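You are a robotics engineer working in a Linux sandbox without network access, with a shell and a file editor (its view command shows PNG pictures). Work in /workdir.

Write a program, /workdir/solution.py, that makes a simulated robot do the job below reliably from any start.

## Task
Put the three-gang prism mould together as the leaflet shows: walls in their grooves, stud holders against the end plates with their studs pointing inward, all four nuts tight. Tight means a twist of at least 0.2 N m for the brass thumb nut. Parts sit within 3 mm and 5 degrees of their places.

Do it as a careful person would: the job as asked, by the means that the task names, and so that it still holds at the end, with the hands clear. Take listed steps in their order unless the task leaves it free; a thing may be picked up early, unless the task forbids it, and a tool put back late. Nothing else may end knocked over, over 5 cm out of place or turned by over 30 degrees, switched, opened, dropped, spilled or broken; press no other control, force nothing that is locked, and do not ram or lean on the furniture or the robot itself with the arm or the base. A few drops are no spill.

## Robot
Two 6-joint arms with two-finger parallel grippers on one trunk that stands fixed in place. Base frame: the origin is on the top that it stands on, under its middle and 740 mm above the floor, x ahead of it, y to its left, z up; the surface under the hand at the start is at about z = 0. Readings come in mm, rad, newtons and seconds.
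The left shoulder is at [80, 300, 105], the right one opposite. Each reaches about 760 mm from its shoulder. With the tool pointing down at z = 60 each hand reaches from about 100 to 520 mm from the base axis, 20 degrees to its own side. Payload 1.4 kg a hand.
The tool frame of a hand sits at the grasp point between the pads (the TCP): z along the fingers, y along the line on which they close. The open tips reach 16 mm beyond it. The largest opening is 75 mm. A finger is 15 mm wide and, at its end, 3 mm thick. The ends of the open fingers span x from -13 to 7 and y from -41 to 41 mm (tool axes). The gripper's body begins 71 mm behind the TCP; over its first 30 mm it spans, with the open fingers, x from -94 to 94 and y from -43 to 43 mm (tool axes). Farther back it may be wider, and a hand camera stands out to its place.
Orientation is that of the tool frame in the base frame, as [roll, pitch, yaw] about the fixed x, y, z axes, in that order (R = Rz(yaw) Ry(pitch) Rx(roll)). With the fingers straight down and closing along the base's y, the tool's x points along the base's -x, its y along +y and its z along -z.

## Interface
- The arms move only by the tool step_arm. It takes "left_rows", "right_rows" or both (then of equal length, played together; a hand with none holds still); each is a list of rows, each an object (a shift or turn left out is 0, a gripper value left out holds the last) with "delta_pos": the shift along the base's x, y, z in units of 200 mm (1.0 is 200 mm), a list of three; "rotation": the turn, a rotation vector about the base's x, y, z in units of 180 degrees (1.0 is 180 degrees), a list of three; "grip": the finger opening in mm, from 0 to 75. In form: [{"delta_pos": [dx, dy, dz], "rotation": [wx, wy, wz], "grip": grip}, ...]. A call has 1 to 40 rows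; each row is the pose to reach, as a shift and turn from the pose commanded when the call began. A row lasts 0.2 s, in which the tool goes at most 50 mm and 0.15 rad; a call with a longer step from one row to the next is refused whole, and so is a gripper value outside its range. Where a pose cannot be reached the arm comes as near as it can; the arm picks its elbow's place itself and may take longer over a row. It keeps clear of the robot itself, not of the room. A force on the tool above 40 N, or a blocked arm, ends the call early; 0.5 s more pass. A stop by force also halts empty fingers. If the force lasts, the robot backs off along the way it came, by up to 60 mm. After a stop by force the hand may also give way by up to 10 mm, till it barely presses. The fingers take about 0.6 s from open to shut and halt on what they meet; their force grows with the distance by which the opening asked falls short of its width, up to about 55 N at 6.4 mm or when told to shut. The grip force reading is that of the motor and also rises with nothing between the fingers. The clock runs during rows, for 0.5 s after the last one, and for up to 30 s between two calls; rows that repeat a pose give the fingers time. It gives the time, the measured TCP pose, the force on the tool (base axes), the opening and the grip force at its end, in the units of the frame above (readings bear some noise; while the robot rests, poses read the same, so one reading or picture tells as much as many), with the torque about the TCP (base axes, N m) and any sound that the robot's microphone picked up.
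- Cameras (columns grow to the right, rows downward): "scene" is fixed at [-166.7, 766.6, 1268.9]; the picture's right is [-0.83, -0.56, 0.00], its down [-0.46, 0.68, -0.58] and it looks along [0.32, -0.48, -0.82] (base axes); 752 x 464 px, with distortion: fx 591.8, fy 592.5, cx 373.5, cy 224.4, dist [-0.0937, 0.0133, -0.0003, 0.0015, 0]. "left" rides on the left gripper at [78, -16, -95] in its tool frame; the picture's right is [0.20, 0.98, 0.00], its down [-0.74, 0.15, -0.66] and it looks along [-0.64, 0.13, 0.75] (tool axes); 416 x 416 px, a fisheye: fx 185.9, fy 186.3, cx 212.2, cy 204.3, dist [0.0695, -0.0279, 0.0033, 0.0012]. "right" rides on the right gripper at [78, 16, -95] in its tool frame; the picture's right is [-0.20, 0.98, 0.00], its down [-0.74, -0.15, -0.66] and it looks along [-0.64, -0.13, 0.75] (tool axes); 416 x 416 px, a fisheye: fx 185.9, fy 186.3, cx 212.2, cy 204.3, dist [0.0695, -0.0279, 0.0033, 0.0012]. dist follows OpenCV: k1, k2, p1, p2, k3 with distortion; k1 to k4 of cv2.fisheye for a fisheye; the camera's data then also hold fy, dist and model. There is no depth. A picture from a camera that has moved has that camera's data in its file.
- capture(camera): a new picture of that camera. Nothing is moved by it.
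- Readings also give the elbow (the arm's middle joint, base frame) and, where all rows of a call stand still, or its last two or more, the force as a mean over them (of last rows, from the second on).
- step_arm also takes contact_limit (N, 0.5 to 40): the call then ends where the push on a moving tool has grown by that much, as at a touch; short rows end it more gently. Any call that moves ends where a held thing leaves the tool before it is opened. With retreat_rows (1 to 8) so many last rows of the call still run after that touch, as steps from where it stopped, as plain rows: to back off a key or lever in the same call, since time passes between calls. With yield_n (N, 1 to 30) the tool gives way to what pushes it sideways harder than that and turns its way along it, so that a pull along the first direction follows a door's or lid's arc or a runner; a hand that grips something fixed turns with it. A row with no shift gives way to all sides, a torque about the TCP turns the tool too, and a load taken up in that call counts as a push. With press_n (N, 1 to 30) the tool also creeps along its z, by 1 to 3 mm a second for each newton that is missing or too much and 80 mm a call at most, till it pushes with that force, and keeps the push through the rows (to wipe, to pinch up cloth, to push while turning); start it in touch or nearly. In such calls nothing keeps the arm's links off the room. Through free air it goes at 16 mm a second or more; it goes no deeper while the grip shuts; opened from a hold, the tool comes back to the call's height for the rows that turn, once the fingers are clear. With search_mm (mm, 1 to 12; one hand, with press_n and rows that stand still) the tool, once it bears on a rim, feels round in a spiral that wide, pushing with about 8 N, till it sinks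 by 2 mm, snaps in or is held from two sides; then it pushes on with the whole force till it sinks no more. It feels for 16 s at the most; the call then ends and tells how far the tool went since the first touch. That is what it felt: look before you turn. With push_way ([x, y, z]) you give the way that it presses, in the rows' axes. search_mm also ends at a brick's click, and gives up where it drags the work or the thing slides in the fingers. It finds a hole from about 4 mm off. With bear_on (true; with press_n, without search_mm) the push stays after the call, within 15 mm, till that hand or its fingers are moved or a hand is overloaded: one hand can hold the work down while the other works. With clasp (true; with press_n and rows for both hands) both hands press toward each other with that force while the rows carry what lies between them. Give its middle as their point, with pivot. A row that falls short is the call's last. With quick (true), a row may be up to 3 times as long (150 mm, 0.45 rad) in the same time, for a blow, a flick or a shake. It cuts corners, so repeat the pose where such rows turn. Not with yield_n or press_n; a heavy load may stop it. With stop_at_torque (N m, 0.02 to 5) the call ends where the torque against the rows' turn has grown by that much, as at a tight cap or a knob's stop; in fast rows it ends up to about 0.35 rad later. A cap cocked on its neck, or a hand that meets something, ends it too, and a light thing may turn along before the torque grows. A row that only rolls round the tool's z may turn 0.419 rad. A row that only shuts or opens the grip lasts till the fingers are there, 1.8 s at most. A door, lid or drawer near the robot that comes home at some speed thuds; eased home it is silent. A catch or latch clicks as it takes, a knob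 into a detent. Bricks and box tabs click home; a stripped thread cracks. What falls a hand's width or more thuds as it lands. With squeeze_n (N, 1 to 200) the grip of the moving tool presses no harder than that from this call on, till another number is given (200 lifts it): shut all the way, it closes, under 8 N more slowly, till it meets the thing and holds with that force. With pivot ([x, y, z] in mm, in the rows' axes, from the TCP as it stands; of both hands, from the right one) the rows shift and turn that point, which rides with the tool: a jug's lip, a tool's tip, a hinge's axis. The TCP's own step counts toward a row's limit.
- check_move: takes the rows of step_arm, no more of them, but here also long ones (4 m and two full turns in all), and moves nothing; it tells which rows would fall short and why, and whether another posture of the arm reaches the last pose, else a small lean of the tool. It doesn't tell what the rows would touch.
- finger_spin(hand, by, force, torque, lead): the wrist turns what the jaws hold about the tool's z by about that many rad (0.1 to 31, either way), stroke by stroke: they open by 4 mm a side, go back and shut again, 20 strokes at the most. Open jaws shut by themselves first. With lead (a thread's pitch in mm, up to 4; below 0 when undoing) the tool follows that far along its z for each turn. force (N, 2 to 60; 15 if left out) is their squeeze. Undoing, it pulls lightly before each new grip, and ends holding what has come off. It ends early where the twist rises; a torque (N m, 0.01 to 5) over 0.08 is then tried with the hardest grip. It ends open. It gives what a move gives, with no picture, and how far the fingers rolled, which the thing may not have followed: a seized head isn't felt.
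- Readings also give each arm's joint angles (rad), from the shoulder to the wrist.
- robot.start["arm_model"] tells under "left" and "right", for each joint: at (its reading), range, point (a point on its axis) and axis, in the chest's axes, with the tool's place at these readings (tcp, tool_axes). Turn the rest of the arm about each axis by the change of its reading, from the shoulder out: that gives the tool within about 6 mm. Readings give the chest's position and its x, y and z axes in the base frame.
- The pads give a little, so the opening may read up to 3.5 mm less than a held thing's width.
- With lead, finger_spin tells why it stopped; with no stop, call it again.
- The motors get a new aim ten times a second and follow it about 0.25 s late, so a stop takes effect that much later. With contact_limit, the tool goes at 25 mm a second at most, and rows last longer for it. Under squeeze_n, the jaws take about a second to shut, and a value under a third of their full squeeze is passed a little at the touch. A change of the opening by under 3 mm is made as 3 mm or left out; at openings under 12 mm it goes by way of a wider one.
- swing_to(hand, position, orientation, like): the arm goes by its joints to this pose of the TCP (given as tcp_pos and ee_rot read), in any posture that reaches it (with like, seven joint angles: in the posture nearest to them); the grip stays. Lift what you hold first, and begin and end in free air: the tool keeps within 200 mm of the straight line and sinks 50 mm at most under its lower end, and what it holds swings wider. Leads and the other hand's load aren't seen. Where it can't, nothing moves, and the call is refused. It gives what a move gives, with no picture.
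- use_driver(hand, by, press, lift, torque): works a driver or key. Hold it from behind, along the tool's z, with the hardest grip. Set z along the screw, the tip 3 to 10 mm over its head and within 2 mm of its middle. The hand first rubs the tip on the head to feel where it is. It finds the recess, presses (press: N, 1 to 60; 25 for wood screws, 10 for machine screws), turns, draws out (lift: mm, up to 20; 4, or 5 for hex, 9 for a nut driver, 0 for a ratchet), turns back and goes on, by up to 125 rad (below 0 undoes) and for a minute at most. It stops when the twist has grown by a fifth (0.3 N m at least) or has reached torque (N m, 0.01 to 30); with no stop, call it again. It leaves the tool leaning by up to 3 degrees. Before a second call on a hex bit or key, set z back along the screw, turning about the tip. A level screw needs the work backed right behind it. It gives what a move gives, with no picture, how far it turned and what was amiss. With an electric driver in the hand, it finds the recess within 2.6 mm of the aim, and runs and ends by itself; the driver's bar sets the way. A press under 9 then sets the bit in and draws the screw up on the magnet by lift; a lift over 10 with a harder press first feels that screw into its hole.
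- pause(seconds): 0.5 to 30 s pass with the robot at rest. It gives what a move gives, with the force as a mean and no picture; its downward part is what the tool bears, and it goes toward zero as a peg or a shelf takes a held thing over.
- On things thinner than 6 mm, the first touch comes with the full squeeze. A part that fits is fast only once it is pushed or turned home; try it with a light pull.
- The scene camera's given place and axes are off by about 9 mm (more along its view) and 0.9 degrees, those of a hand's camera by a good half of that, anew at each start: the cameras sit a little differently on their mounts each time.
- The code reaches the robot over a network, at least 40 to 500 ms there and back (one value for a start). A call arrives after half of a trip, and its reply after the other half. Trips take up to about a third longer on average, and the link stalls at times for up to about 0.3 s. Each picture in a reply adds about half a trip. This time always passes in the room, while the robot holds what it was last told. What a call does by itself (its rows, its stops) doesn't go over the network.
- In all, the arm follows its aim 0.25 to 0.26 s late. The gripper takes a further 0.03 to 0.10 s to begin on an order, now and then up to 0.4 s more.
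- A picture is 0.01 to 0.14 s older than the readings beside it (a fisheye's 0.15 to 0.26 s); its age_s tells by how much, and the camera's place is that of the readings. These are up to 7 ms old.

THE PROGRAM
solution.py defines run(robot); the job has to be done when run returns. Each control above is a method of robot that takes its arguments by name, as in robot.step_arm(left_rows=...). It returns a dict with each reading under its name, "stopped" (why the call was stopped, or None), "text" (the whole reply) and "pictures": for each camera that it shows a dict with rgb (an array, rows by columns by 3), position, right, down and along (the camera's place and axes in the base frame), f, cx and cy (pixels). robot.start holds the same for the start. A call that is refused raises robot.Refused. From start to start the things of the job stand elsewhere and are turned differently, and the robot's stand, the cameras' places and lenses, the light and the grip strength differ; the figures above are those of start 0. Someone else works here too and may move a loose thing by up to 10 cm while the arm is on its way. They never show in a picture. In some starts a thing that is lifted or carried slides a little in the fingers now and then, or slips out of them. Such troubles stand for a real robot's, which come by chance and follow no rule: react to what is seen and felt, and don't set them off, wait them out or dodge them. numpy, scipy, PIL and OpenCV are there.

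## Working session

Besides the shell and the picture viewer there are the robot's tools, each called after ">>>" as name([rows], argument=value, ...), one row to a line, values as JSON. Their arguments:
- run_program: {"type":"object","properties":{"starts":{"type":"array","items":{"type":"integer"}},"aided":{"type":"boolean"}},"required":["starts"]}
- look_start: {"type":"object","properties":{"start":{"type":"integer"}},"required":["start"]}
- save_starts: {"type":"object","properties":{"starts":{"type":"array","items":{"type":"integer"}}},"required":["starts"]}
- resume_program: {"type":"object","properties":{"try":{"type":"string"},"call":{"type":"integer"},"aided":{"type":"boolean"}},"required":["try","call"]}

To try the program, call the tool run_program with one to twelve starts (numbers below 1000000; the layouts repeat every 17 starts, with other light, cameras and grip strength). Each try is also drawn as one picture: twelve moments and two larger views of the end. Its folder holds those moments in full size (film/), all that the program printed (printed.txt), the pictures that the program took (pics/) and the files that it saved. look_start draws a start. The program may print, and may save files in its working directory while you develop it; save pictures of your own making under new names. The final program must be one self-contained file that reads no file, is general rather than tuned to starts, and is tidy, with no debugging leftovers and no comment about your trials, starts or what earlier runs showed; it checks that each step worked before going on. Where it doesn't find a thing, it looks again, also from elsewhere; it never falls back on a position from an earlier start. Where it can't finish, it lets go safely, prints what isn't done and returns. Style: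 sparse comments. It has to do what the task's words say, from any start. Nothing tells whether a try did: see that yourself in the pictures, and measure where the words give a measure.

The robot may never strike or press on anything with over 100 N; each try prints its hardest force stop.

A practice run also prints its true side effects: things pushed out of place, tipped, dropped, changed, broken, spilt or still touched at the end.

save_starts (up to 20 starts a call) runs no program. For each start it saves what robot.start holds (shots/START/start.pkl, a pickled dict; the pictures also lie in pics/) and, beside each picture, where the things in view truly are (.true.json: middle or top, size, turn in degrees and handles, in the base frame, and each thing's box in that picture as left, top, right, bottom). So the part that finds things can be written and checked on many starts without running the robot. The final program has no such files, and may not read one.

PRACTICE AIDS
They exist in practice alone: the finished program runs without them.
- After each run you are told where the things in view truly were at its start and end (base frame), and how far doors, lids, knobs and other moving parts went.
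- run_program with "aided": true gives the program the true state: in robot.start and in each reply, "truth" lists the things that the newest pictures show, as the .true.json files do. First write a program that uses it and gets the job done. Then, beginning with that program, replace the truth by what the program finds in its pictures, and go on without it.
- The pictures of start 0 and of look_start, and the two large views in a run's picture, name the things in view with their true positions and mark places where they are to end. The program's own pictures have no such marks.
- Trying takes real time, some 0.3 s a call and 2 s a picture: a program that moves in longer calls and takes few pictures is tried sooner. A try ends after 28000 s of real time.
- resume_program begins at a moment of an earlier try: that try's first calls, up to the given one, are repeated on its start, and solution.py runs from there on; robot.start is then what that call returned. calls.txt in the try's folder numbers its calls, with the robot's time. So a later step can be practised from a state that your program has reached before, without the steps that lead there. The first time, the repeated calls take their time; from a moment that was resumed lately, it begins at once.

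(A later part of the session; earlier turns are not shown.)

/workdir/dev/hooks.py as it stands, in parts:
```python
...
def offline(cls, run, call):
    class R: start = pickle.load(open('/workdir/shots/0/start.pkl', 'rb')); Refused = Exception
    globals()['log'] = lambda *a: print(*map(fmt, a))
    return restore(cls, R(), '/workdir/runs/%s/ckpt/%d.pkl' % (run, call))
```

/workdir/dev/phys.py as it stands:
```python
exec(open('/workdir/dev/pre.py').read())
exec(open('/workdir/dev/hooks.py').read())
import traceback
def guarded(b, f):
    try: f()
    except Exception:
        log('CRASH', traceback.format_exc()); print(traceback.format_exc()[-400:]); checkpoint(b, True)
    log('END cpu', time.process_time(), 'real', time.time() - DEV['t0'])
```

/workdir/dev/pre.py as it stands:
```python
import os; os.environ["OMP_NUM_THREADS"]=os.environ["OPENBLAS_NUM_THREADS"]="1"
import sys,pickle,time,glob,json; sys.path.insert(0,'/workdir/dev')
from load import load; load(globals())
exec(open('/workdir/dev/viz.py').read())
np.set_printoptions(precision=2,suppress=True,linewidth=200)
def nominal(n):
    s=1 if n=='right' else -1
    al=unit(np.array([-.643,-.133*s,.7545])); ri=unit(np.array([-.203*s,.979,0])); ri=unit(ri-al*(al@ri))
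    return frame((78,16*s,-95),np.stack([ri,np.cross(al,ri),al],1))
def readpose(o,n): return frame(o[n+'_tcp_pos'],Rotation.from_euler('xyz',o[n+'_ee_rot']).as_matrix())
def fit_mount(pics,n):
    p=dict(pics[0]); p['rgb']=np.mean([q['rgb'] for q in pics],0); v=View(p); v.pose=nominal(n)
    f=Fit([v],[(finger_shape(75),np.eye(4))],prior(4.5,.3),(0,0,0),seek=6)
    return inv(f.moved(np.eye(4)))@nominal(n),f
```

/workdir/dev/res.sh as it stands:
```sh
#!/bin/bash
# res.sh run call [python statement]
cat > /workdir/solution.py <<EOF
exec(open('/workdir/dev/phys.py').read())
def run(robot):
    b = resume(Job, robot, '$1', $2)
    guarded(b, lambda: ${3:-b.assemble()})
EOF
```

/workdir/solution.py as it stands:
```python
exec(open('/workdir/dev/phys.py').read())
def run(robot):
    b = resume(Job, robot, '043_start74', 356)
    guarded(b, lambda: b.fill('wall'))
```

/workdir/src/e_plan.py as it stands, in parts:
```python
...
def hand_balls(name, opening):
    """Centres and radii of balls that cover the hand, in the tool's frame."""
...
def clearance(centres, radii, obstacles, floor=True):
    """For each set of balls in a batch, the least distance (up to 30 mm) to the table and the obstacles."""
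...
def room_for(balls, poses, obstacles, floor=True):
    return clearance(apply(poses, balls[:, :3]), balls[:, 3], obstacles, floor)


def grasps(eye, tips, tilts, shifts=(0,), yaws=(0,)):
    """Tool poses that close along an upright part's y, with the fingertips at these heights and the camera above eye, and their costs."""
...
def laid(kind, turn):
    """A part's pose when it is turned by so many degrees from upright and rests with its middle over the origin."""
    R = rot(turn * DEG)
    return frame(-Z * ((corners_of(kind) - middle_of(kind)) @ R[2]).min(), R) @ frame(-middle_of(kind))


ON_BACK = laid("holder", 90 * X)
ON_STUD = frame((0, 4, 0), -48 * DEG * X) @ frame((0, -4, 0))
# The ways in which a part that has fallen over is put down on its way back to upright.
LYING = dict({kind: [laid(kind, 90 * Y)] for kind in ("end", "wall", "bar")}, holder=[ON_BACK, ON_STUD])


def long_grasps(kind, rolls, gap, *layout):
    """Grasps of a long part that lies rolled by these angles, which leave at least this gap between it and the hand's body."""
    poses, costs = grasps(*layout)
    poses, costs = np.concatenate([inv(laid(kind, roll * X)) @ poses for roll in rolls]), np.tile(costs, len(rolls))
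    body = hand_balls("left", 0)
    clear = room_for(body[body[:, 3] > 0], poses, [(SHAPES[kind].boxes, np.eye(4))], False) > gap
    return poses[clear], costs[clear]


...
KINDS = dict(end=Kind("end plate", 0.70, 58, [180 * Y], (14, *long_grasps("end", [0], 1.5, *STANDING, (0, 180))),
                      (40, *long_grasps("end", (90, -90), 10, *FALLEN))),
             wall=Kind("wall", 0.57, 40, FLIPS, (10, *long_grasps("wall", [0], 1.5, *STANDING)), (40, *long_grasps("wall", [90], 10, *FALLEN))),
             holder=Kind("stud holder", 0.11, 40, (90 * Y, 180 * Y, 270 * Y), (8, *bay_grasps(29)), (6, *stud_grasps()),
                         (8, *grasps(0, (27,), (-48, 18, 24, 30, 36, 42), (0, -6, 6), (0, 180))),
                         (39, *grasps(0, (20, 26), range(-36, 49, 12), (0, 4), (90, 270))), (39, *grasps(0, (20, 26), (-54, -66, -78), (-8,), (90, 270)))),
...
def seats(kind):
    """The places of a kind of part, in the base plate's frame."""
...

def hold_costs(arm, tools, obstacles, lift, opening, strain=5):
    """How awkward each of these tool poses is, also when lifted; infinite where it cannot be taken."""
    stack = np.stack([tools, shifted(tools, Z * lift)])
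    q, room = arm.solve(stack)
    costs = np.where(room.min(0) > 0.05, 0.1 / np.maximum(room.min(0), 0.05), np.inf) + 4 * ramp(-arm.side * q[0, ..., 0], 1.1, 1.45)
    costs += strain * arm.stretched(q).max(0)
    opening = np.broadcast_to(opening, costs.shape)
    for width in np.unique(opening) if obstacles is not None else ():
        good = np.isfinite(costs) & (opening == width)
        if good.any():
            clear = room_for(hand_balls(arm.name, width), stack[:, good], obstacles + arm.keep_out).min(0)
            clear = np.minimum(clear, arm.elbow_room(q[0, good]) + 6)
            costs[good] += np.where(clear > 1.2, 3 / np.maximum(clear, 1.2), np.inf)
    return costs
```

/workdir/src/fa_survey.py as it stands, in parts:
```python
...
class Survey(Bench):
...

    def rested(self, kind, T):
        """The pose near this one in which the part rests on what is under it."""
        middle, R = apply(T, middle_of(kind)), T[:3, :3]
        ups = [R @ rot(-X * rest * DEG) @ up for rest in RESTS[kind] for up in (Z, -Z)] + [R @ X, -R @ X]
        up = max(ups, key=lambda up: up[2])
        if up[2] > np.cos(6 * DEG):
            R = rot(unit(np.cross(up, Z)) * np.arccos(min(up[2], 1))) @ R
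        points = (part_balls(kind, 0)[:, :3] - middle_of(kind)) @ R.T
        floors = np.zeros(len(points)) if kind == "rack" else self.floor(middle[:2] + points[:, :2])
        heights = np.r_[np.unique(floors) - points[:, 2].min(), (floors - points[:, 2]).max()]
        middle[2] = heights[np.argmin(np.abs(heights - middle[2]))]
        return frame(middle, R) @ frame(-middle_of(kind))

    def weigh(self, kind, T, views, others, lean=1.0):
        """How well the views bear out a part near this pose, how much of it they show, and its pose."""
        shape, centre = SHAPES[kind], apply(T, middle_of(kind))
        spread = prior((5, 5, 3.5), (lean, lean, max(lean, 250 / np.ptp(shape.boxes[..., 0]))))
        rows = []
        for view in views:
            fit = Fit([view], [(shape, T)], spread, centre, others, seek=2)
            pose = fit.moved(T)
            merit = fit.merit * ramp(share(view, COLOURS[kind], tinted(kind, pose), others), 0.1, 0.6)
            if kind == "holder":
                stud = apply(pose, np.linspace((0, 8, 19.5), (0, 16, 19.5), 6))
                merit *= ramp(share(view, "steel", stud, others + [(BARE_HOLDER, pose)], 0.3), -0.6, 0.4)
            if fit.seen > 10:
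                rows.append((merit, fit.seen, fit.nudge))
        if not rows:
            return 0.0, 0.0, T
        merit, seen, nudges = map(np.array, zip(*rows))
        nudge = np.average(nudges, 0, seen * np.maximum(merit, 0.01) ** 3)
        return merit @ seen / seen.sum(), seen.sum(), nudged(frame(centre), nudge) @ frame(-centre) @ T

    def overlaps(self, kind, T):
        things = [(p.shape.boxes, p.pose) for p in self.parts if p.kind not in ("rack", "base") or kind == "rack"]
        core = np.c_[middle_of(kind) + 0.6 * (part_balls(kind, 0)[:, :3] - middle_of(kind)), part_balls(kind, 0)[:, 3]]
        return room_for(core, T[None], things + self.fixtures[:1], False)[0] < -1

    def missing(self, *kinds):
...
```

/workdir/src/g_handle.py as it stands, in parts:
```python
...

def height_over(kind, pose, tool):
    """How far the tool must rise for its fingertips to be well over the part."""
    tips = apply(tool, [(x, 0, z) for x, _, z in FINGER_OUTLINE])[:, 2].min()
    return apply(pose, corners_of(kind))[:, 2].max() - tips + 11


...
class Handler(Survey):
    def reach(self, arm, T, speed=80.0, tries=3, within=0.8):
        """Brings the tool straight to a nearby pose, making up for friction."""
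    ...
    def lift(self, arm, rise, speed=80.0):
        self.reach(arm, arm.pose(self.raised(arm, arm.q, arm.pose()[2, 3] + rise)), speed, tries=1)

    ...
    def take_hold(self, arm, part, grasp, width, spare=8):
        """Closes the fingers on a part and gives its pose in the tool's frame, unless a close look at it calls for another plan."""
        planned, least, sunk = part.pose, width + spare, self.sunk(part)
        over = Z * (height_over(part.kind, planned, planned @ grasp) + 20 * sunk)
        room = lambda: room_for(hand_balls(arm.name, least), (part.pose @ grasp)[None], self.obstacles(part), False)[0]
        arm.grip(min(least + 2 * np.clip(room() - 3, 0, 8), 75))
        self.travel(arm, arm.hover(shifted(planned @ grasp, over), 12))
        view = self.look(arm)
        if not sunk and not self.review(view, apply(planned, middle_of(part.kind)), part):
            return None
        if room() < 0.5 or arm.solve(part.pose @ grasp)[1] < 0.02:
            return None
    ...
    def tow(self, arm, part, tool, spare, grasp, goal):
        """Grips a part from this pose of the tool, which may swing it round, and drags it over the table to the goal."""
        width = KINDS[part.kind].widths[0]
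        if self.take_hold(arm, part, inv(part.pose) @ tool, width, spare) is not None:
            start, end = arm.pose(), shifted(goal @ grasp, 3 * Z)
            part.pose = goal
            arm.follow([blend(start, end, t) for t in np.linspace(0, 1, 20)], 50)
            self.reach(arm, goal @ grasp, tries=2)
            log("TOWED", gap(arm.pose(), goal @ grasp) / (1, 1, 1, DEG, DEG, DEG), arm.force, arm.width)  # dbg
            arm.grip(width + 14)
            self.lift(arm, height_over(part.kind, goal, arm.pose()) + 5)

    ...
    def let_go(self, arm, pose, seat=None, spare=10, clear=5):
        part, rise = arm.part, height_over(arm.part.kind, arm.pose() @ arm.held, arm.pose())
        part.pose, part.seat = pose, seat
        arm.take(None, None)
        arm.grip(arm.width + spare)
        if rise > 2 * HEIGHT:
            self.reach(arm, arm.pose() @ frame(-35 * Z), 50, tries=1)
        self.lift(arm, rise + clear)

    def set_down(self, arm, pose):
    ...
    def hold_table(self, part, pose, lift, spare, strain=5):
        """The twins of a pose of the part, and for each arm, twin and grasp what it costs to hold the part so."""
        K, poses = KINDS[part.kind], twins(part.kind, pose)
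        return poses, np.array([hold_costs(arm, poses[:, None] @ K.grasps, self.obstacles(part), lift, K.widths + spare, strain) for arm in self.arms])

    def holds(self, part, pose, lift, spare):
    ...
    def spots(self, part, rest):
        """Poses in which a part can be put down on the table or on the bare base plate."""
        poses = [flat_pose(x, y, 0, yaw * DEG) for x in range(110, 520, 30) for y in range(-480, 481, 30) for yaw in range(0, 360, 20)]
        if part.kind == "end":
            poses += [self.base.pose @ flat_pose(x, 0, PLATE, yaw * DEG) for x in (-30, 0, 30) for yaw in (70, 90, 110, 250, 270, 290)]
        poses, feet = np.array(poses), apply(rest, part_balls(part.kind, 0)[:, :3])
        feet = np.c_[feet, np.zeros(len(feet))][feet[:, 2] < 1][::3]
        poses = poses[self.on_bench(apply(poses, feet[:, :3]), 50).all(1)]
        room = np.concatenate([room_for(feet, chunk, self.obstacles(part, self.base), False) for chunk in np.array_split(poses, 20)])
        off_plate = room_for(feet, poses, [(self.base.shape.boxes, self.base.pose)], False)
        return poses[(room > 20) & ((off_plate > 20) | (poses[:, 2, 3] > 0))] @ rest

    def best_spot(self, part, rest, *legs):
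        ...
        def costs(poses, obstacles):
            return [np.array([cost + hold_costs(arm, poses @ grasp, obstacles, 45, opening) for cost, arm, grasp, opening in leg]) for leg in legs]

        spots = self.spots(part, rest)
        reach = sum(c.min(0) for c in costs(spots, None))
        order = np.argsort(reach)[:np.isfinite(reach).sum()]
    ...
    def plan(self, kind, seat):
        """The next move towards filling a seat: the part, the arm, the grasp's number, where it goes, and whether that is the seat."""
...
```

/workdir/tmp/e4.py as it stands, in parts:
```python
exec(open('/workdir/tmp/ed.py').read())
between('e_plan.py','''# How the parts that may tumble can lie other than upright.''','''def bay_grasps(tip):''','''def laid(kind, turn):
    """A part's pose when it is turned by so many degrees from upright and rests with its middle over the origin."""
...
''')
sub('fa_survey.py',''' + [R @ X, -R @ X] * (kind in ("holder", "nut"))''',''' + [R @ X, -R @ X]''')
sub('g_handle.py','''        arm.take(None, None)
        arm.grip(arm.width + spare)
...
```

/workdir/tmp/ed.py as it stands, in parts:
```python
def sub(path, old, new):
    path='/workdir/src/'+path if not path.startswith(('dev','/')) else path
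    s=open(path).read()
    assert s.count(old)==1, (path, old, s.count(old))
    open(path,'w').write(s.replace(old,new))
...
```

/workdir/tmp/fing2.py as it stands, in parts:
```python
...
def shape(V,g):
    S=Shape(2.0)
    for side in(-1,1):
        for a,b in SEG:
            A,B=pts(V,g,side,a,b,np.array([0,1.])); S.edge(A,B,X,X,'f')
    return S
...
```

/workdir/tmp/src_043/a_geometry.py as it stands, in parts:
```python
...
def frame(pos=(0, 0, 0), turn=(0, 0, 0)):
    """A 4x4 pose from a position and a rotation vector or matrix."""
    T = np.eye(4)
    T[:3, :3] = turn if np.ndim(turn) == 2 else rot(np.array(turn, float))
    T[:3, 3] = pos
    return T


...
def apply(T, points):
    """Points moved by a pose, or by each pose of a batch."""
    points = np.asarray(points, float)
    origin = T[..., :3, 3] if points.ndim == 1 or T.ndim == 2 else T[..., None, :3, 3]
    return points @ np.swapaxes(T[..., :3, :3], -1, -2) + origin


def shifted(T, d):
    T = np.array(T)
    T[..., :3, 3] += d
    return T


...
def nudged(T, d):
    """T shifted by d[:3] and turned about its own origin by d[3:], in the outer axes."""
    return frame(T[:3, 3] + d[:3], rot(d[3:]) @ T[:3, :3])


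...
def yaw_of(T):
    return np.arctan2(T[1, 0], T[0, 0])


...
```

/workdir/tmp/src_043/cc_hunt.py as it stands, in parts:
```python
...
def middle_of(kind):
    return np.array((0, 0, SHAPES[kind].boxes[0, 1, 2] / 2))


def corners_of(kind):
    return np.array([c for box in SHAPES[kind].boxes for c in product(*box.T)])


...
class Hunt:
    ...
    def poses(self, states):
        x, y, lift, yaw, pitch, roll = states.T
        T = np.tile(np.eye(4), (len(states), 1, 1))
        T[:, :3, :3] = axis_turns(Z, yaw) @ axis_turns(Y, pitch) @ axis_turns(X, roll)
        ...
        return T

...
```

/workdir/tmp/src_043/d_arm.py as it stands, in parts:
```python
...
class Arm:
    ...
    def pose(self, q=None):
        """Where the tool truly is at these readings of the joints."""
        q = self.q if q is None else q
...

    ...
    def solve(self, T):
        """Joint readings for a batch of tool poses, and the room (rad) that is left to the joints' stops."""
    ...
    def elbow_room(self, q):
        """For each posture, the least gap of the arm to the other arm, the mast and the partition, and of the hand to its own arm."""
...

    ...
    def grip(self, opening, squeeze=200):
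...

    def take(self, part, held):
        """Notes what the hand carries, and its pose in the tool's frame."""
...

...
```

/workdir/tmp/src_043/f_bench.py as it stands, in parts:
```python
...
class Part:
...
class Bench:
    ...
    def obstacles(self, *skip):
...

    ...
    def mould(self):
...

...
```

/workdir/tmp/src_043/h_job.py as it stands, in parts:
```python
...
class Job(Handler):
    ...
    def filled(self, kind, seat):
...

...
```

View /workdir/tmp/a.png

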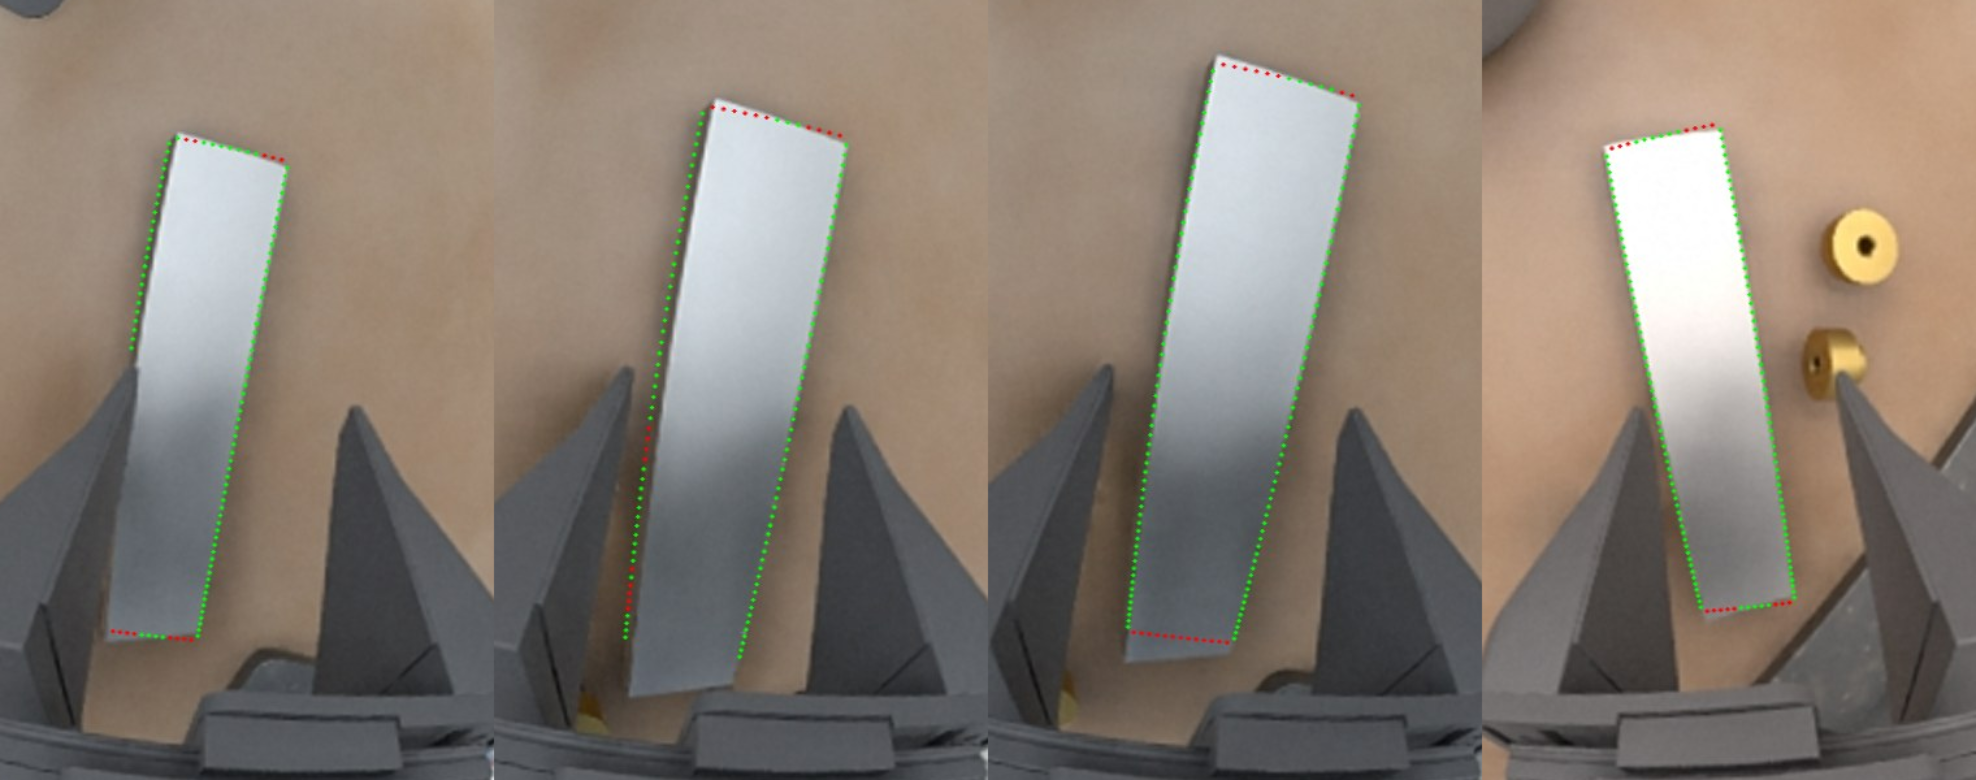

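```bash
cd /workdir; cat > tmp/x1.py <<'E'
exec(open('/workdir/dev/phys.py').read())
b = offline(Job, '044_start74', 456)
arm = b.arms[1]
T = arm.pose(); print(T, arm.q)
w = [p for p in b.parts if p.kind=='wall' and p.seat is None][0]; print(w.pose)
T2 = shifted(T, Z*(88-T[2,3]+14)); q, room = arm.solve(T2); print(q, room)
bones = arm.bones(q); print(bones[[0,7,15,19,23,26]])
print('left', b.arms[0].bones(b.arms[0].q)[[0,7,15,19,23,26]])
print('base', b.base.pose[:3,3], yaw_of(b.base.pose)/DEG, 'leaflet', b.leaflet.pose[:3,3])
for name, obs in [('mould',[(p.shape.boxes,p.pose) for p in b.mould()]), ('leaflet',[(b.leaflet.shape.boxes,b.leaflet.pose)]), ('fix', b.fixtures), ('all', b.obstacles(w))]:
    print(name, np.array([clearance(bones[i][None,None], np.array([60.]), obs, False)[0]+60 for i in range(8,27)]))
print(arm.elbow_room(q[None]))
print(room_for(hand_balls('right',50), T2[None], b.obstacles(w)))
E
python3 tmp/x1.py; ls runs/044_start74/film; grep -rh "leant on" runs/04[0-3]*/log.txt | sed 's/.*TEXT//' | cut -c1-80 | sort | uniq -c | sort -rn | head -20
```

```text
[[  -0.96    0.26   -0.09   77.72]
 [   0.05    0.5     0.86 -125.  ]
 [   0.27    0.83   -0.5   210.85]
 [   0.      0.      0.      1.  ]] [ 0.33 -0.9   2.39  1.24  0.54  0.72]
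[[ -0.     0.65  -0.76 124.75]
 [ -0.    -0.76  -0.65 -47.37]
 [ -1.     0.     0.    91.5 ]
 [  0.     0.     0.     1.  ]]
[ 0.33 -0.98  2.84  0.87  0.54  0.72] 0.21724468547787845
[[  60.65 -297.16   67.17]
 [  79.54 -290.58  108.07]
 [-128.05 -362.35  254.62]
 [ -25.98 -327.08  249.84]
 [ 110.12 -280.05  243.47]
 [ 172.52 -258.46  191.79]]
left [[ 59.15 297.36  63.61]
 [ 74.44 310.25 104.51]
 [-73.19 185.37 284.28]
 [ -1.11 246.33 336.97]
 [ 94.99 327.62 407.22]
 [150.44 374.54 365.21]]
base [ 380.26 -100.17    0.  ] 87.41419896711172 leaflet [ 584.22 -163.92  135.29]
mould [90. 90. 90. 90. 90. 90. 90. 90. 90. 90. 90. 90. 90. 90. 90. 90. 90. 90. 90.]
leaflet [90. 90. 90. 90. 90. 90. 90. 90. 90. 90. 90. 90. 90. 90. 90. 90. 90. 90. 90.]
fix [-30.46 -20.99  -0.06  36.08  72.38  90.    90.    90.    90.    90.    90.    90.    90.    90.    90.    90.    90.    74.53  75.2 ]
all [-30.46 -20.99  -0.06  36.08  72.38  90.    90.    90.    90.    90.    90.    90.    90.    90.    90.    90.    90.    74.53  75.2 ]
[-0.78]
[-12.64]
00_0s.png
01_46s.png
02_97s.png
03_149s.png
04_216s.png
05_371s.png
06_518s.png
07_792s.png
08_928s.png
09_1106s.png
10_1374s.png
11_1562s.png
```

```bash
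cd /workdir; grep -H -E "TROUBLE" runs/0{2,3,4}*/log.txt | sed -E 's#runs/([0-9]+_start[0-9]+)/log.txt:\[[0-9]+ [0-9]+s\] TROUBLE#\1#' | cut -c1-110 | awk '{r=$1; $1=""; a[$0]=a[$0]" "r} END{for(k in a) print k " :" a[k]}' | sort | cut -c1-330
```

```text
 a stud holder does not sit against its end plate : 032_start37 032_start38 032_start40 034_start45
 a thumb nut does not catch its thread : 031_start34 033_start42
 a thumb nut is out of reach : 043_start71
 no end plate can be brought to its place : 029_start36 029_start36 029_start36 029_start36 029_start36 029_start36 029_start36 029_start36 029_start36 029_start36 029_start36 029_start36
 stopped in row 1 (left hand): the force on the tool passed its limit at 40 N (the readings are fro : 044_start74
 stopped in row 1 (left hand): the held thing left the tool; the commanded pose is now the measured : 043_start75
 stopped in row 12 (right hand): the held thing left the tool; the commanded pose is now the measur : 036_start54
 stopped in row 2 (left hand): the force on the tool passed its limit at 40 N (the readings are fro : 033_start42
 stopped in row 3 (left hand): the held thing left the tool; the commanded pose is now the measured : 033_start49
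 stopped in row 4 (left hand): the held thing left the tool; the commanded pose is now the measured : 033_start43
 stopped in row 4 (right hand): the held thing left the tool; the commanded pose is now the measure : 033_start48
 stopped in row 5 (left hand): the held thing left the tool; the commanded pose is now the measured : 032_start39 036_start54 036_start59 036_start59
 stopped in row 5 (right hand): the held thing left the tool; the commanded pose is now the measure : 033_start49 036_start54 043_start74
 stopped in row 6 (right hand): the held thing left the tool; the commanded pose is now the measure : 033_start42 033_start46
 stopped in row 7 (left hand): the held thing left the tool; the commanded pose is now the measured : 033_start45
 stopped in row 7 (right hand): the held thing left the tool; the commanded pose is now the measure : 032_start40 036_start54
 stopped in row 8 (right hand): the held thing left the tool; the commanded pose is now the measure : 033_start48 043_start74
 stopped in row 9 (right hand): the held thing left the tool; the commanded pose is now the measure : 033_start45 033_start48 036_start51
 the clamp bar does not go in : 033_start41 033_start46 033_start46 033_start46 033_start46 033_start46 033_start46 033_start46 033_start46 033_start46 033_start46 033_start46 033_start46 033_start46 043_start68 043_start71
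 the fingers missed the clamp bar : 036_start50 036_start50 036_start50 036_start50 036_start50 036_start50 036_start50 036_start50 036_start50 036_start50 036_start50 036_start50
 the fingers missed the stud holder : 033_start48 033_start48 034_start45 043_start64
 the fingers missed the wall : 044_start74
 the left arm refused a move (it found no way there; nothing moved) : 033_start48 033_start49 033_start49
 the left hand does not get to the wall : 044_start74 044_start74
 the place for the wall is not free : 033_start46
 the right arm refused a move (it found no way there; nothing moved) : 033_start42
 the right arm refused a move (row 1 steps farther than a row can; nothing moved) : 031_start34 031_start34
 the right hand does not get to the wall : 044_start74
 the stud holder cannot be set in as it is held : 032_start38
 the stud holder does not go in : 032_start37 032_start37 032_start38 032_start40
 the stud holder is not where it was : 032_start40 034_start45 034_start45
 the wall cannot be set in as it is held : 033_start41 033_start43
 the wall does not go in : 032_start40 033_start41 033_start41 033_start41 033_start46 033_start46 033_start46
 there is no free way for the left hand : 032_start40 032_start40 033_start43 033_start43 033_start43 033_start43 033_start43 033_start43 033_start43 033_start43 033_start43 033_start43 033_start43 033_start43 033_start43 033_start43 033_start43
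 there is no free way for the right hand : 038_start52
 there is no place to put the thumb nut down : 031_start34 031_start34 031_start34 031_start34 031_start34 031_start34 031_start34 031_start34 031_start34 031_start34 031_start34
 there is no room to turn a stud holder over its bay : 033_start46 043_start68 043_start70
```

```bash
cd /workdir; for f in $(grep -l "held thing left" runs/0{3,4}*/log.txt); do awk -v f=$f '/PLAN /{p=$4} /TROUBLE.*held thing left/{t=$1; print f, t, p; w=1} w&&/LOST/{print "     ", $0} w&&/found/{print "     ", $0; w=0}' $f | cut -c1-100; done
```

```text
runs/032_start39/log.txt [282 wall
      [282 572s] LOST wall [462.37 210.64 121.64]
      [285 575s] found wall [456. 207.   0.]
runs/032_start40/log.txt [668 holder
      [668 1123s] LOST holder [ 227.86 -120.26   25.35]
      [671 1126s] found holder [ 234. -113.    0.]
runs/033_start42/log.txt [385 holder
      [385 750s] LOST holder [ 306.38 -165.11   34.49]
      [388 753s] found holder [ 303. -166.    8.]
runs/033_start43/log.txt [223 wall
      [223 534s] LOST wall [227.8  219.03  99.8 ]
      [226 538s] found wall [228. 220.   0.]
runs/033_start45/log.txt [312 holder
      [312 626s] LOST holder [415.79 -86.15 104.63]
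      [315 630s] found holder [412. -59.  10.]
runs/033_start45/log.txt [734 nut
      [734 1392s] LOST nut [109.87 -14.05  25.52]
      [737 1397s] found nut [113.  -9.   0.]
runs/033_start46/log.txt [1517 bar
      [1517 2600s] LOST bar [ 260.32 -121.23   25.75]
      [1520 2604s] found bar [ 256. -116.    0.]
runs/033_start48/log.txt [305 holder
      [305 618s] LOST holder [ 428.13 -281.41   76.02]
      [308 622s] found holder [ 380. -318.   16.]
runs/033_start48/log.txt [458 holder
      [458 876s] LOST holder [ 366.78 -195.84   93.14]
      [461 880s] found holder [ 328. -248.   10.]
runs/033_start48/log.txt [536 holder
      [536 1005s] LOST holder [ 369.55 -392.21   41.58]
      [539 1009s] found holder [ 382. -387.    7.]
runs/033_start49/log.txt [145 end
      [145 359s] LOST end [315.92 451.6   67.5 ]
      [148 363s] found end [296. 458.   0.]
runs/033_start49/log.txt [623 bar
      [623 1246s] LOST bar [ 530.22 -529.64   98.55]
      [630 1258s] found bar [ 518. -523.    0.]
runs/036_start51/log.txt [631 bar
      [631 1309s] LOST bar [ 395.17 -413.05   37.44]
      [634 1314s] found bar [ 378. -408.    0.]
runs/036_start54/log.txt [136 end
      [136 270s] LOST end [ 172.1  -135.14   26.25]
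      [139 274s] found end [ 174. -125.    0.]
runs/036_start54/log.txt [152 end
      [152 296s] LOST end [ 172.44 -121.41   36.42]
      [155 300s] found end [ 176. -123.    0.]
runs/036_start54/log.txt [358 wall
      [358 630s] LOST wall [270.16  73.01 130.09]
      [361 633s] found wall [270.  70.   0.]
runs/036_start54/log.txt [484 holder
      [484 821s] LOST holder [ 384.01 -105.45   94.64]
      [489 830s] found holder [ 374. -132.   13.]
runs/036_start59/log.txt [183 wall
      [183 344s] LOST wall [374.74 331.31 115.19]
      [186 347s] found wall [373. 341.   0.]
runs/036_start59/log.txt [308 holder
      [308 548s] LOST holder [233.5   30.66  87.15]
      [313 555s] found holder [ 320. -254.   15.]
runs/043_start74/log.txt [124 end
      [124 326s] LOST end [243.23 -75.9   45.46]
      [129 338s] found end [234. -89.   0.]
runs/043_start74/log.txt [226 wall
      [226 522s] LOST wall [223.5  134.93 124.72]
      [231 532s] found wall [213. 124.  19.]
runs/043_start75/log.txt [883 nut
```

```bash
cd /workdir; cat tmp/ed.py; cp -r src tmp/src_044; cat > tmp/e1.py <<'E'
exec(open('/workdir/tmp/ed.py').read())
sub('fa_survey.py', '''    def rested(self, kind, T):
        """The pose near this one in which the part rests on what is under it."""
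        middle, R = apply(T, middle_of(kind)), T[:3, :3]
        ups = [R @ rot(-X * rest * DEG) @ up for rest in RESTS[kind] for up in (Z, -Z)] + [R @ X, -R @ X]
        up = max(ups, key=lambda up: up[2])
        if up[2] > np.cos(6 * DEG):
''', '''    def rested(self, kind, T, within=6):
        """The pose near this one in which the part rests on what is under it, and level if it is so within these degrees."""
        middle, R = apply(T, middle_of(kind)), T[:3, :3]
        ups = [R @ rot(-X * rest * DEG) @ up for rest in RESTS[kind] for up in (Z, -Z)] + [R @ X, -R @ X]
        up = max(ups, key=lambda up: up[2])
        if up[2] > np.cos(within * DEG):
''')
sub('fa_survey.py', '''        nudge = np.average(nudges, 0, seen * np.maximum(merit, 0.01) ** 3)
        return merit @ seen / seen.sum(), seen.sum(), nudged(frame(centre), nudge) @ frame(-centre) @ T
''', '''        nudge = np.average(nudges, 0, seen * np.maximum(merit, 0.01) ** 3)
        result = merit @ seen / seen.sum(), seen.sum(), nudged(frame(centre), nudge) @ frame(-centre) @ T
        if lean > 1 and result[0] > 0.4:
            level = self.rested(kind, result[2], 50)
            if np.linalg.norm(gap(level, result[2])[3:]) > 6 * DEG:
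                return max(result, self.weigh(kind, level, views, others), key=lambda entry: entry[0])
        return result
''')
sub('g_handle.py', '''def height_over(kind, pose, tool):
    """How far the tool must rise for its fingertips to be well over the part."""
    tips = apply(tool, [(x, 0, z) for x, _, z in FINGER_OUTLINE])[:, 2].min()
    return apply(pose, corners_of(kind))[:, 2].max() - tips + 11
''', '''def way_out(kind, pose, tool, clear=0):
    """The shift that takes the fingertips well over a part, or back from one that stands on end."""
    if on_end(kind, pose):
        return -BACK * tool[:3, 2]
    tips = apply(tool, [(x, 0, z) for x, _, z in FINGER_OUTLINE])[:, 2].min()
    return Z * (apply(pose, corners_of(kind))[:, 2].max() - tips + 11 + clear)
''')
sub('g_handle.py', '''over = Z * (height_over(part.kind, planned, planned @ grasp) + 20 * sunk)''', '''over = way_out(part.kind, planned, planned @ grasp, 20 * sunk)''')
sub('g_handle.py', '''self.lift(arm, height_over(part.kind, goal, arm.pose()) + 5)''', '''self.lift(arm, way_out(part.kind, goal, arm.pose(), 5)[2])''')
sub('g_handle.py', '''        part, rise = arm.part, height_over(arm.part.kind, arm.pose() @ arm.held, arm.pose())
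        part.pose, part.seat = pose, seat
        arm.take(None, None)
        arm.grip(arm.width + spare)
        if rise > 2 * HEIGHT:
            self.reach(arm, arm.pose() @ frame(-35 * Z), 50, tries=1)
        self.lift(arm, rise + clear)
''', '''        part, away = arm.part, way_out(arm.part.kind, arm.pose() @ arm.held, arm.pose(), clear)
        part.pose, part.seat = pose, seat
        arm.take(None, None)
        if on_end(part.kind, pose):
            arm.grip(np.minimum(arm.width + np.array([-3, 0, 3, 10, 30]), 75))
            self.reach(arm, shifted(arm.pose(), away), 40, tries=1)
        else:
            arm.grip(arm.width + spare)
            self.lift(arm, away[2])
''')
sub('e_plan.py', '''def long_grasps(''', '''def on_end(kind, pose):
    return np.ptp(corners_of(kind) @ pose[2, :3]) > 150


def long_grasps(''')
sub('e_plan.py', '''LYING = dict({kind: [laid(kind, 90 * Y)] for kind in ("end", "wall", "bar")}, holder=[ON_BACK, ON_STUD])
''', '''LYING = dict({kind: [laid(kind, 90 * Y)] for kind in ("end", "wall", "bar")}, holder=[ON_BACK, ON_STUD])
# How far the hand keeps back from a part that stands on end, before and after it holds it.
BACK = 50
''')
sub('e_plan.py', '''def hold_costs(arm, tools, obstacles, lift, opening, strain=5):
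    """How awkward each of these tool poses is, also when lifted; infinite where it cannot be taken."""
    stack = np.stack([tools, shifted(tools, Z * lift)])
''', '''def hold_costs(arm, tools, obstacles, lift, opening, strain=5, tall=False):
    """How awkward each of these tool poses is, also when lifted or drawn back from a tall part; infinite where it cannot be taken."""
    stack = np.stack([tools, shifted(tools, Z * lift)] + [shifted(tools @ frame(-BACK * Z), 12 * Z)] * bool(tall))
''')
sub('e_plan.py', '''            clear = np.minimum(clear, arm.elbow_room(q[0, good]) + 6)
''', '''            clear = np.minimum(clear, arm.elbow_room(q[-bool(tall), good]) + 6) - 20 * tall
''')
sub('g_handle.py', '''        return poses, np.array([hold_costs(arm, poses[:, None] @ K.grasps, self.obstacles(part), lift, K.widths + spare, strain) for arm in self.arms])
''', '''        tools, tall = poses[:, None] @ K.grasps, on_end(part.kind, pose)
        return poses, np.array([hold_costs(arm, tools, self.obstacles(part), lift, K.widths + spare, strain, tall) for arm in self.arms])
''')
sub('g_handle.py', '''            return [np.array([cost + hold_costs(arm, poses @ grasp, obstacles, 45, opening) for cost, arm, grasp, opening in leg]) for leg in legs]

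        spots = self.spots(part, rest)
''', '''            return [np.array([cost + hold_costs(arm, poses @ grasp, obstacles, 45, opening, tall=tall) for cost, arm, grasp, opening in leg])
                    for leg in legs]

        spots, tall = self.spots(part, rest), on_end(part.kind, rest)
''')
sub('g_handle.py', '''        feet = np.c_[feet, np.zeros(len(feet))][feet[:, 2] < 1][::3]
''', '''        feet = np.c_[feet, np.full(len(feet), 60 * on_end(part.kind, rest))][feet[:, 2] < 1][::3]
''')
E
python3 tmp/e1.py; grep -n "height_over" src/*.py dev/*.py; cat tmp/w9.py
```

```text
def sub(path, old, new):
    path='/workdir/src/'+path if not path.startswith(('dev','/')) else path
    s=open(path).read()
    assert s.count(old)==1, (path, old, s.count(old))
    open(path,'w').write(s.replace(old,new))
def between(path, a, b, new):
    path='/workdir/src/'+path
    s=open(path).read(); i=s.index(a); j=s.index(b,i+1)
    open(path,'w').write(s[:i]+new+s[j:])
exec(open('/workdir/dev/phys.py').read())
import glob
print({k:len(K.grasps) for k,K in KINDS.items()}); print(laid('wall',0*X)); print(ON_BACK)
b = offline(Job, '043_start103', 610)
s=[s for s in seats('holder') if not b.filled('holder',s)][0]
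print(b.plan('holder',s@LOOSE_HOLDER) is not None)
print(sorted(int(f.split('/')[-1][:-4]) for f in glob.glob('runs/043_start74/ckpt/*.pkl')))
c=max(int(f.split('/')[-1][:-4]) for f in glob.glob('runs/043_start74/ckpt/*.pkl'))
b = offline(Job, '043_start74', c)
for p in b.parts:
    if p.kind=='wall': print(p.seat is not None, p.pose.round(2))
s=[s for s in seats('wall') if not b.filled('wall',s)][0]
for i in range(3):
    t=time.process_time(); m=b.plan('wall',s); print(time.process_time()-t)
    if not m: break
    part,arm,g,goal,final=m
    G=KINDS['wall'].grasps[g]
    print('pick',(part.pose@G).round(2),arm.solve(part.pose@G),'\nput',(goal@G).round(2),arm.solve(goal@G), room_for(hand_balls(arm.name,40),(goal@G)[None],[]))
    part.pose=goal
    if final: break
```

```bash
cd /workdir; cat > tmp/e1.py <<'E'
exec(open('/workdir/tmp/ed.py').read())
sub('e_plan.py', '''            clear = np.minimum(clear, arm.elbow_room(q[-bool(tall), good]) + 6) - 20 * tall
            costs[good] += np.where(clear > 1.2, 3 / np.maximum(clear, 1.2), np.inf)
''', '''            clear = np.minimum(clear, arm.elbow_room(q[2 if tall else 0, good]) + 6)
            costs[good] += np.where(clear > 1.2, (100 if tall else 3) / np.maximum(clear, 1.2), np.inf)
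''')
E
python3 tmp/e1.py; cat > tmp/w10.py <<'E'
exec(open('/workdir/dev/phys.py').read())
for run, c in (('043_start74',356),('044_start74',480)):
  for kind in ('wall','end'):
    b = offline(Job, run, c)
    if kind=='end':
        w=[p for p in b.parts if p.kind=='wall' and p.seat is None][0]
        b.parts=[p for p in b.parts if p is w or p.kind not in ('wall','end')]
        e=Part('end', b.rested('end', w.pose, 50)); b.parts.remove(w); b.parts.append(e)
    for p in b.parts:
        if p.kind==kind and p.seat is None: p.pose=b.rested(kind,p.pose,50)
    s=[s for s in seats(kind) if not b.filled(kind,s)][0]
    for i in range(3):
        t=time.process_time(); m=b.plan(kind,s); print('cpu',time.process_time()-t)
        if not m: break
        part,arm,g,goal,final=m
        G=KINDS[kind].grasps[g]
        for T in (part.pose@G, goal@G, goal@G@frame(-BACK*Z)):
            q,room=arm.solve(T)
            print('   ',T[:3,3],T[:3,2],q,room,room_for(hand_balls(arm.name,40),T[None],b.obstacles(part)+arm.keep_out),arm.elbow_room(q[None]))
        part.pose=goal
        if final: break
E
python3 tmp/w10.py
```

```text
PLAN wall 18.55 left [214.3  124.87   5.  ] [ 0.31 -0.95 -0.  ] [338.79 413.16  91.5 ] False [  inf   inf 18.55]
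cpu 4.179946698999999
    [194.87 119.77  20.08] [ 0.11 -0.29 -0.95] [ 0.9  -0.21  2.43  0.6   1.43 -0.21] 0.6231754067425079 [2.4] [29.01]
    [314.84 405.83  93.35] [ 0.33  0.89 -0.31] [ 0.26  0.03  2.67  0.16  2.78 -1.75] 0.3045694089362665 [20.23] [30.]
    [298.58 361.15 108.8 ] [ 0.33  0.89 -0.31] [ 0.49  0.16  2.46  0.93  2.76 -1.04] 0.34939410416940175 [30.] [30.]
PLAN wall 9.06 left [338.79 413.16  91.5 ] [ 0.41  0.   -0.91] [305.34 -96.79  10.  ] True [9.06]
cpu 0.23546785999999997
    [310.99 423.28  93.94] [ 0.86 -0.31 -0.41] [-1.11 -0.04  2.63  0.28  0.38  1.94] 0.12053847313079524 [30.] [30.]
    [305.45 -94.35  39.59] [-0.02 -0.41 -0.91] [ 0.97  0.6   1.38  0.78  1.28 -0.51] 0.7550091914935824 [11.91] [30.]
    [306.37 -74.03  85.26] [-0.02 -0.41 -0.91] [ 0.94  0.51  1.33  0.92  1.27 -0.54] 0.612331384386687 [28.72] [30.]
PLAN end 21.29 left [214.3  124.87   7.  ] [ 0.31 -0.95 -0.  ] [455.32 227.14  88.  ] False [  inf   inf 21.29]
cpu 2.50416856
    [194.87 119.77  20.08] [ 0.11 -0.29 -0.95] [ 0.9  -0.21  2.43  0.6   1.43 -0.21] 0.6231754067425097 [2.4] [29.01]
    [431.6  229.98  89.85] [ 0.61  0.73 -0.31] [ 0.64  0.45  2.11  0.41  2.79 -1.64] 0.3212290599270484 [16.73] [30.]
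    [401.03 193.56 105.3 ] [ 0.61  0.73 -0.31] [ 0.79  0.51  1.94  0.95  2.78 -1.18] 0.3315150706535892 [30.] [30.]
PLAN end 12.18 left [455.32 227.14  88.  ] [ 0.41 -0.   -0.91] [260.  90.   0.] False [  inf 12.18]
cpu 1.7678529989999996
    [433.06 245.82  99.44] [ 0.7  -0.59 -0.41] [-0.13 -0.11  2.41 -0.18  0.79 -0.33] 0.6484114198057527 [30.] [30.]
    [265.72  99.91  29.06] [-0.2  -0.35 -0.91] [0.37 0.19 2.15 0.84 1.11 1.5 ] 0.5560806481885261 [11.95] [30.]
    [275.89 117.52  74.73] [-0.2  -0.35 -0.91] [0.3  0.14 2.02 1.06 1.11 1.43] 0.4777086433846993 [30.] [30.]
PLAN end 3.32 right [260.  90.   0.] [-0.21  0.   -0.98] [384.55  -5.27  10.  ] True [3.32]
cpu 0.17773399000000012
    [259.38  88.92  29.37] [ 0.1   0.18 -0.98] [1.09 0.64 1.33 0.91 1.56 0.01] 0.62120868838398 [11.9] [30.]
    [383.3   -5.21  39.37] [ 0.21 -0.01 -0.98] [0.72 0.65 1.28 1.02 1.69 0.72] 0.5173749106539638 [11.9] [30.]
    [372.92  -4.74  88.28] [ 0.21 -0.01 -0.98] [0.73 0.6  1.16 1.19 1.7  0.73] 0.34760629677970445 [30.] [30.]
cpu 0.27753011999999977
cpu 0.19291984999999912
```

```bash
cd /workdir; bash dev/res.sh 043_start74 356 "b.fill('wall')"
```

```text
(no output)
```

>>> resume_program(try="043_start74", call=356)

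```text
start 74: the program ran to its end; ended at 900 s after 56 calls; force stops 0; side effects: none; picture: runs/045_start74/film.png
truly, at the start (base frame, mm): studded base plate middle [386.0, -104.0, 34.0], turned -93.0 degrees; grooved end plate middle [445.0, 369.0, 20.0], turned -120.0 degrees; grooved end plate middle [240.0, 296.0, 20.0], turned 73.0 degrees; mould wall middle [224.0, 118.0, 20.0], turned 107.0 degrees; mould wall middle [314.0, 138.0, 20.0], turned -85.0 degrees; mould wall middle [354.0, 158.0, 20.0], turned -94.0 degrees; mould wall middle [527.0, 148.0, 20.0], turned 29.0 degrees; brass stud holder middle [325.0, -323.0, 28.0], turned -104.0 degrees; brass stud holder middle [310.0, -382.0, 28.0], turned -104.0 degrees; brass stud holder middle [295.0, -440.0, 28.0], turned -104.0 degrees; brass stud holder middle [398.0, -327.0, 28.0], turned 76.0 degrees; brass stud holder middle [383.0, -385.0, 28.0], turned 76.0 degrees; brass stud holder middle [368.0, -443.0, 28.0], turned 76.0 degrees; blue clamp bar middle [320.0, -557.0, 5.0], turned 105.0 degrees; blue clamp bar middle [337.0, -644.0, 5.0], turned 93.0 degrees; brass thumb nut middle [198.0, 0.0, 8.0], turned 5.0 degrees
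truly, at the end (base frame, mm): studded base plate middle [386.0, -104.0, 34.0], turned -93.0 degrees; grooved end plate middle [391.0, -8.0, 30.0], turned 87.0 degrees; grooved end plate middle [381.0, -199.0, 30.0], turned -93.0 degrees; mould wall middle [311.0, -101.0, 30.0], turned -93.0 degrees; mould wall middle [461.0, -109.0, 30.0], turned -93.0 degrees; mould wall middle [411.0, -106.0, 30.0], turned 87.0 degrees; mould wall middle [361.0, -103.0, 30.0], turned -93.0 degrees; brass stud holder middle [325.0, -323.0, 28.0], turned -104.0 degrees; brass stud holder middle [310.0, -382.0, 28.0], turned -104.0 degrees; brass stud holder middle [295.0, -440.0, 28.0], turned -104.0 degrees; brass stud holder middle [398.0, -327.0, 28.0], turned 76.0 degrees; brass stud holder middle [383.0, -385.0, 28.0], turned 76.0 degrees; brass stud holder middle [368.0, -443.0, 28.0], turned 76.0 degrees; blue clamp bar middle [320.0, -557.0, 5.0], turned 105.0 degrees; blue clamp bar middle [337.0, -644.0, 5.0], turned 93.0 degrees; brass thumb nut middle [198.0, 0.0, 8.0], turned 5.0 degrees
```

```bash
cd /workdir; grep -vE "route|explore|TEXT stops|bench" runs/045_start74/log.txt | cut -c1-170 | head -60; bash dev/res.sh 043_start103 610 "(b.assemble(), b.withdraw())"
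```

```text
[356 0s] PLAN wall 18.79 left [177.79 111.62   5.65] [ 0.41 -0.91 -0.  ] [460.   282.68  91.5 ] False [  inf   inf 18.79]
[361 797s] review wall True 0.75 [0.94] 73.21 [-3.21 -4.39  1.52]
[361 797s] sight wall [-0.   -0.18  2.22] [-0.29  0.02  0.09] 0.99 73.03
[362 801s]   reach [ 0.   -0.39  0.1  -0.01  0.14  0.12]
[363 801s] sight wall [ 0.11  0.75 -1.51] [-0.11 -0.02  0.39] 1.00 71.33
[366 806s]   reach [ 0.48 -0.98 -1.26 -0.28 -0.22 -0.12]
[367 806s] sight wall [ 0.32 -0.08 -0.32] [-0.02  0.01  0.12] 0.99 64.16
[367 806s] before closing [ 0.79 -1.06 -1.58]
[368 809s] closed 39.60 52.40
[369 812s]   reach [-0.18 -0.89  0.82 -0.28 -0.11 -0.03]
[370 812s] held [-0.45  0.15 -0.25 -0.07  0.15  0.  ] 1.00 46.03 at [-12.86 -20.    11.9 ]
[374 822s] held [-0.16 -0.04 -2.05 -0.1   0.3   0.08] 1.00 45.45 at [-13.29 -19.83  11.71]
[376 826s]   reach [-0.92 -0.78 -0.74  0.1   0.23 -0.25]
[378 830s] set down [ 1.45  1.14 -5.03  0.42 -1.72  0.37]
[380 836s]   reach [-0.5  -1.19 -0.02  0.01  0.16 -0.01]
[380 836s] CHECKPOINT 380
[380 836s] PLAN wall 8.34 left [481.22 318.59  91.5 ] [ 0.41  0.   -0.91] [305.34 -96.79  10.  ] True [8.34]
[387 850s] review wall True 0.56 [0.76] 94.79 [ 6.7   3.77 -1.06]
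[387 850s] sight wall [ 0.1   0.07 -1.07] [ 0.16  0.47 -0.02] 0.95 94.70
[388 852s]   reach [ 0.89 -0.59  1.62 -0.18 -0.12  0.06]
[389 852s] sight wall [ 0.44  0.07 -0.08] [-0.09  0.12  0.2 ] 0.93 90.46
[392 858s]   reach [ 1.12 -0.82  0.79 -0.2  -0.62  0.04]
[393 858s] sight wall [-0.46 -0.5   0.63] [ 0.13 -0.26 -0.31] 0.94 84.88
[393 858s] before closing [ 0.61 -1.3   1.39]
[394 860s] closed 9.80 53.20
[395 863s]   reach [ 0.14 -0.33  0.83 -0.43 -0.29  0.11]
[396 863s] held [ 0.09  0.25  1.46  0.17 -0.48  0.06] 0.96 59.71 at [10.93  0.   26.61]
[402 878s] held [-0.17  0.05 -0.2  -0.18 -0.12 -0.32] 0.96 60.27 at [10.8   0.18 28.17]
[402 878s] mould [0.75 2.82 0.55] [-0.12  0.64 -0.29] 0.92 410.52
[402 878s] OFFSET [-1.86  0.66 -4.63] [-0.34 -1.11  0.95] [ 4.3 -5.8 -4. ]
[404 881s] held [ 0.01  0.12  0.04  0.05  0.02 -0.13] 0.98 60.27 at [10.7   0.07 26.43]
[404 881s] mould [ 0.38  0.37 -1.33] [0.15 0.12 0.11] 0.92 404.01
[404 881s] OFFSET [-1.29 -0.5  49.86] [-0.02  0.36  0.27] [-1.6  1.  -4.2]
[406 884s] held [ 0.03  0.08  0.14  0.1   0.04 -0.09] 0.96 60.36 at [10.73  0.14 26.47]
[406 884s] mould [-0.08 -0.17 -0.17] [-0.07 -0.02 -0.09] 0.92 383.58
[406 884s] OFFSET [-0.45  0.39 44.07] [ 0.31  0.22 -0.19] [-0.1 -0.6 -3.3]
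[409 894s] held [-0.13 -0.31 -0.28 -0.06  0.77  0.33] 0.97 32.32 at [10.75  0.09 26.57]
[409 894s] mould [-0.93 -0.27 -0.63] [ 0.12  0.11 -0.02] 0.85 197.36
[409 894s] OFFSET [-1.16  0.37  0.37] [-0.01  0.42 -0.44] [-0.1  1.1  0.2]
[409 894s] RESULT wall 0 0 [-1.16  0.37  0.37] [-0.01  0.42 -0.44]
[411 899s]   reach [ 1.14 -0.9   3.75 -0.11 -0.08  0.09]
[412 899s] mould [ 0.21 -1.98  3.85] [-0.55 -0.44 -0.13] 0.88 375.59
[412 899s] INSPECT wall [-0.14 -0.07 -0.31] [-0.09  0.04 -0.08] 0.99 66.13
[412 899s] CHECKPOINT 412
[412 899s] END cpu 7.30 real 150.63
```

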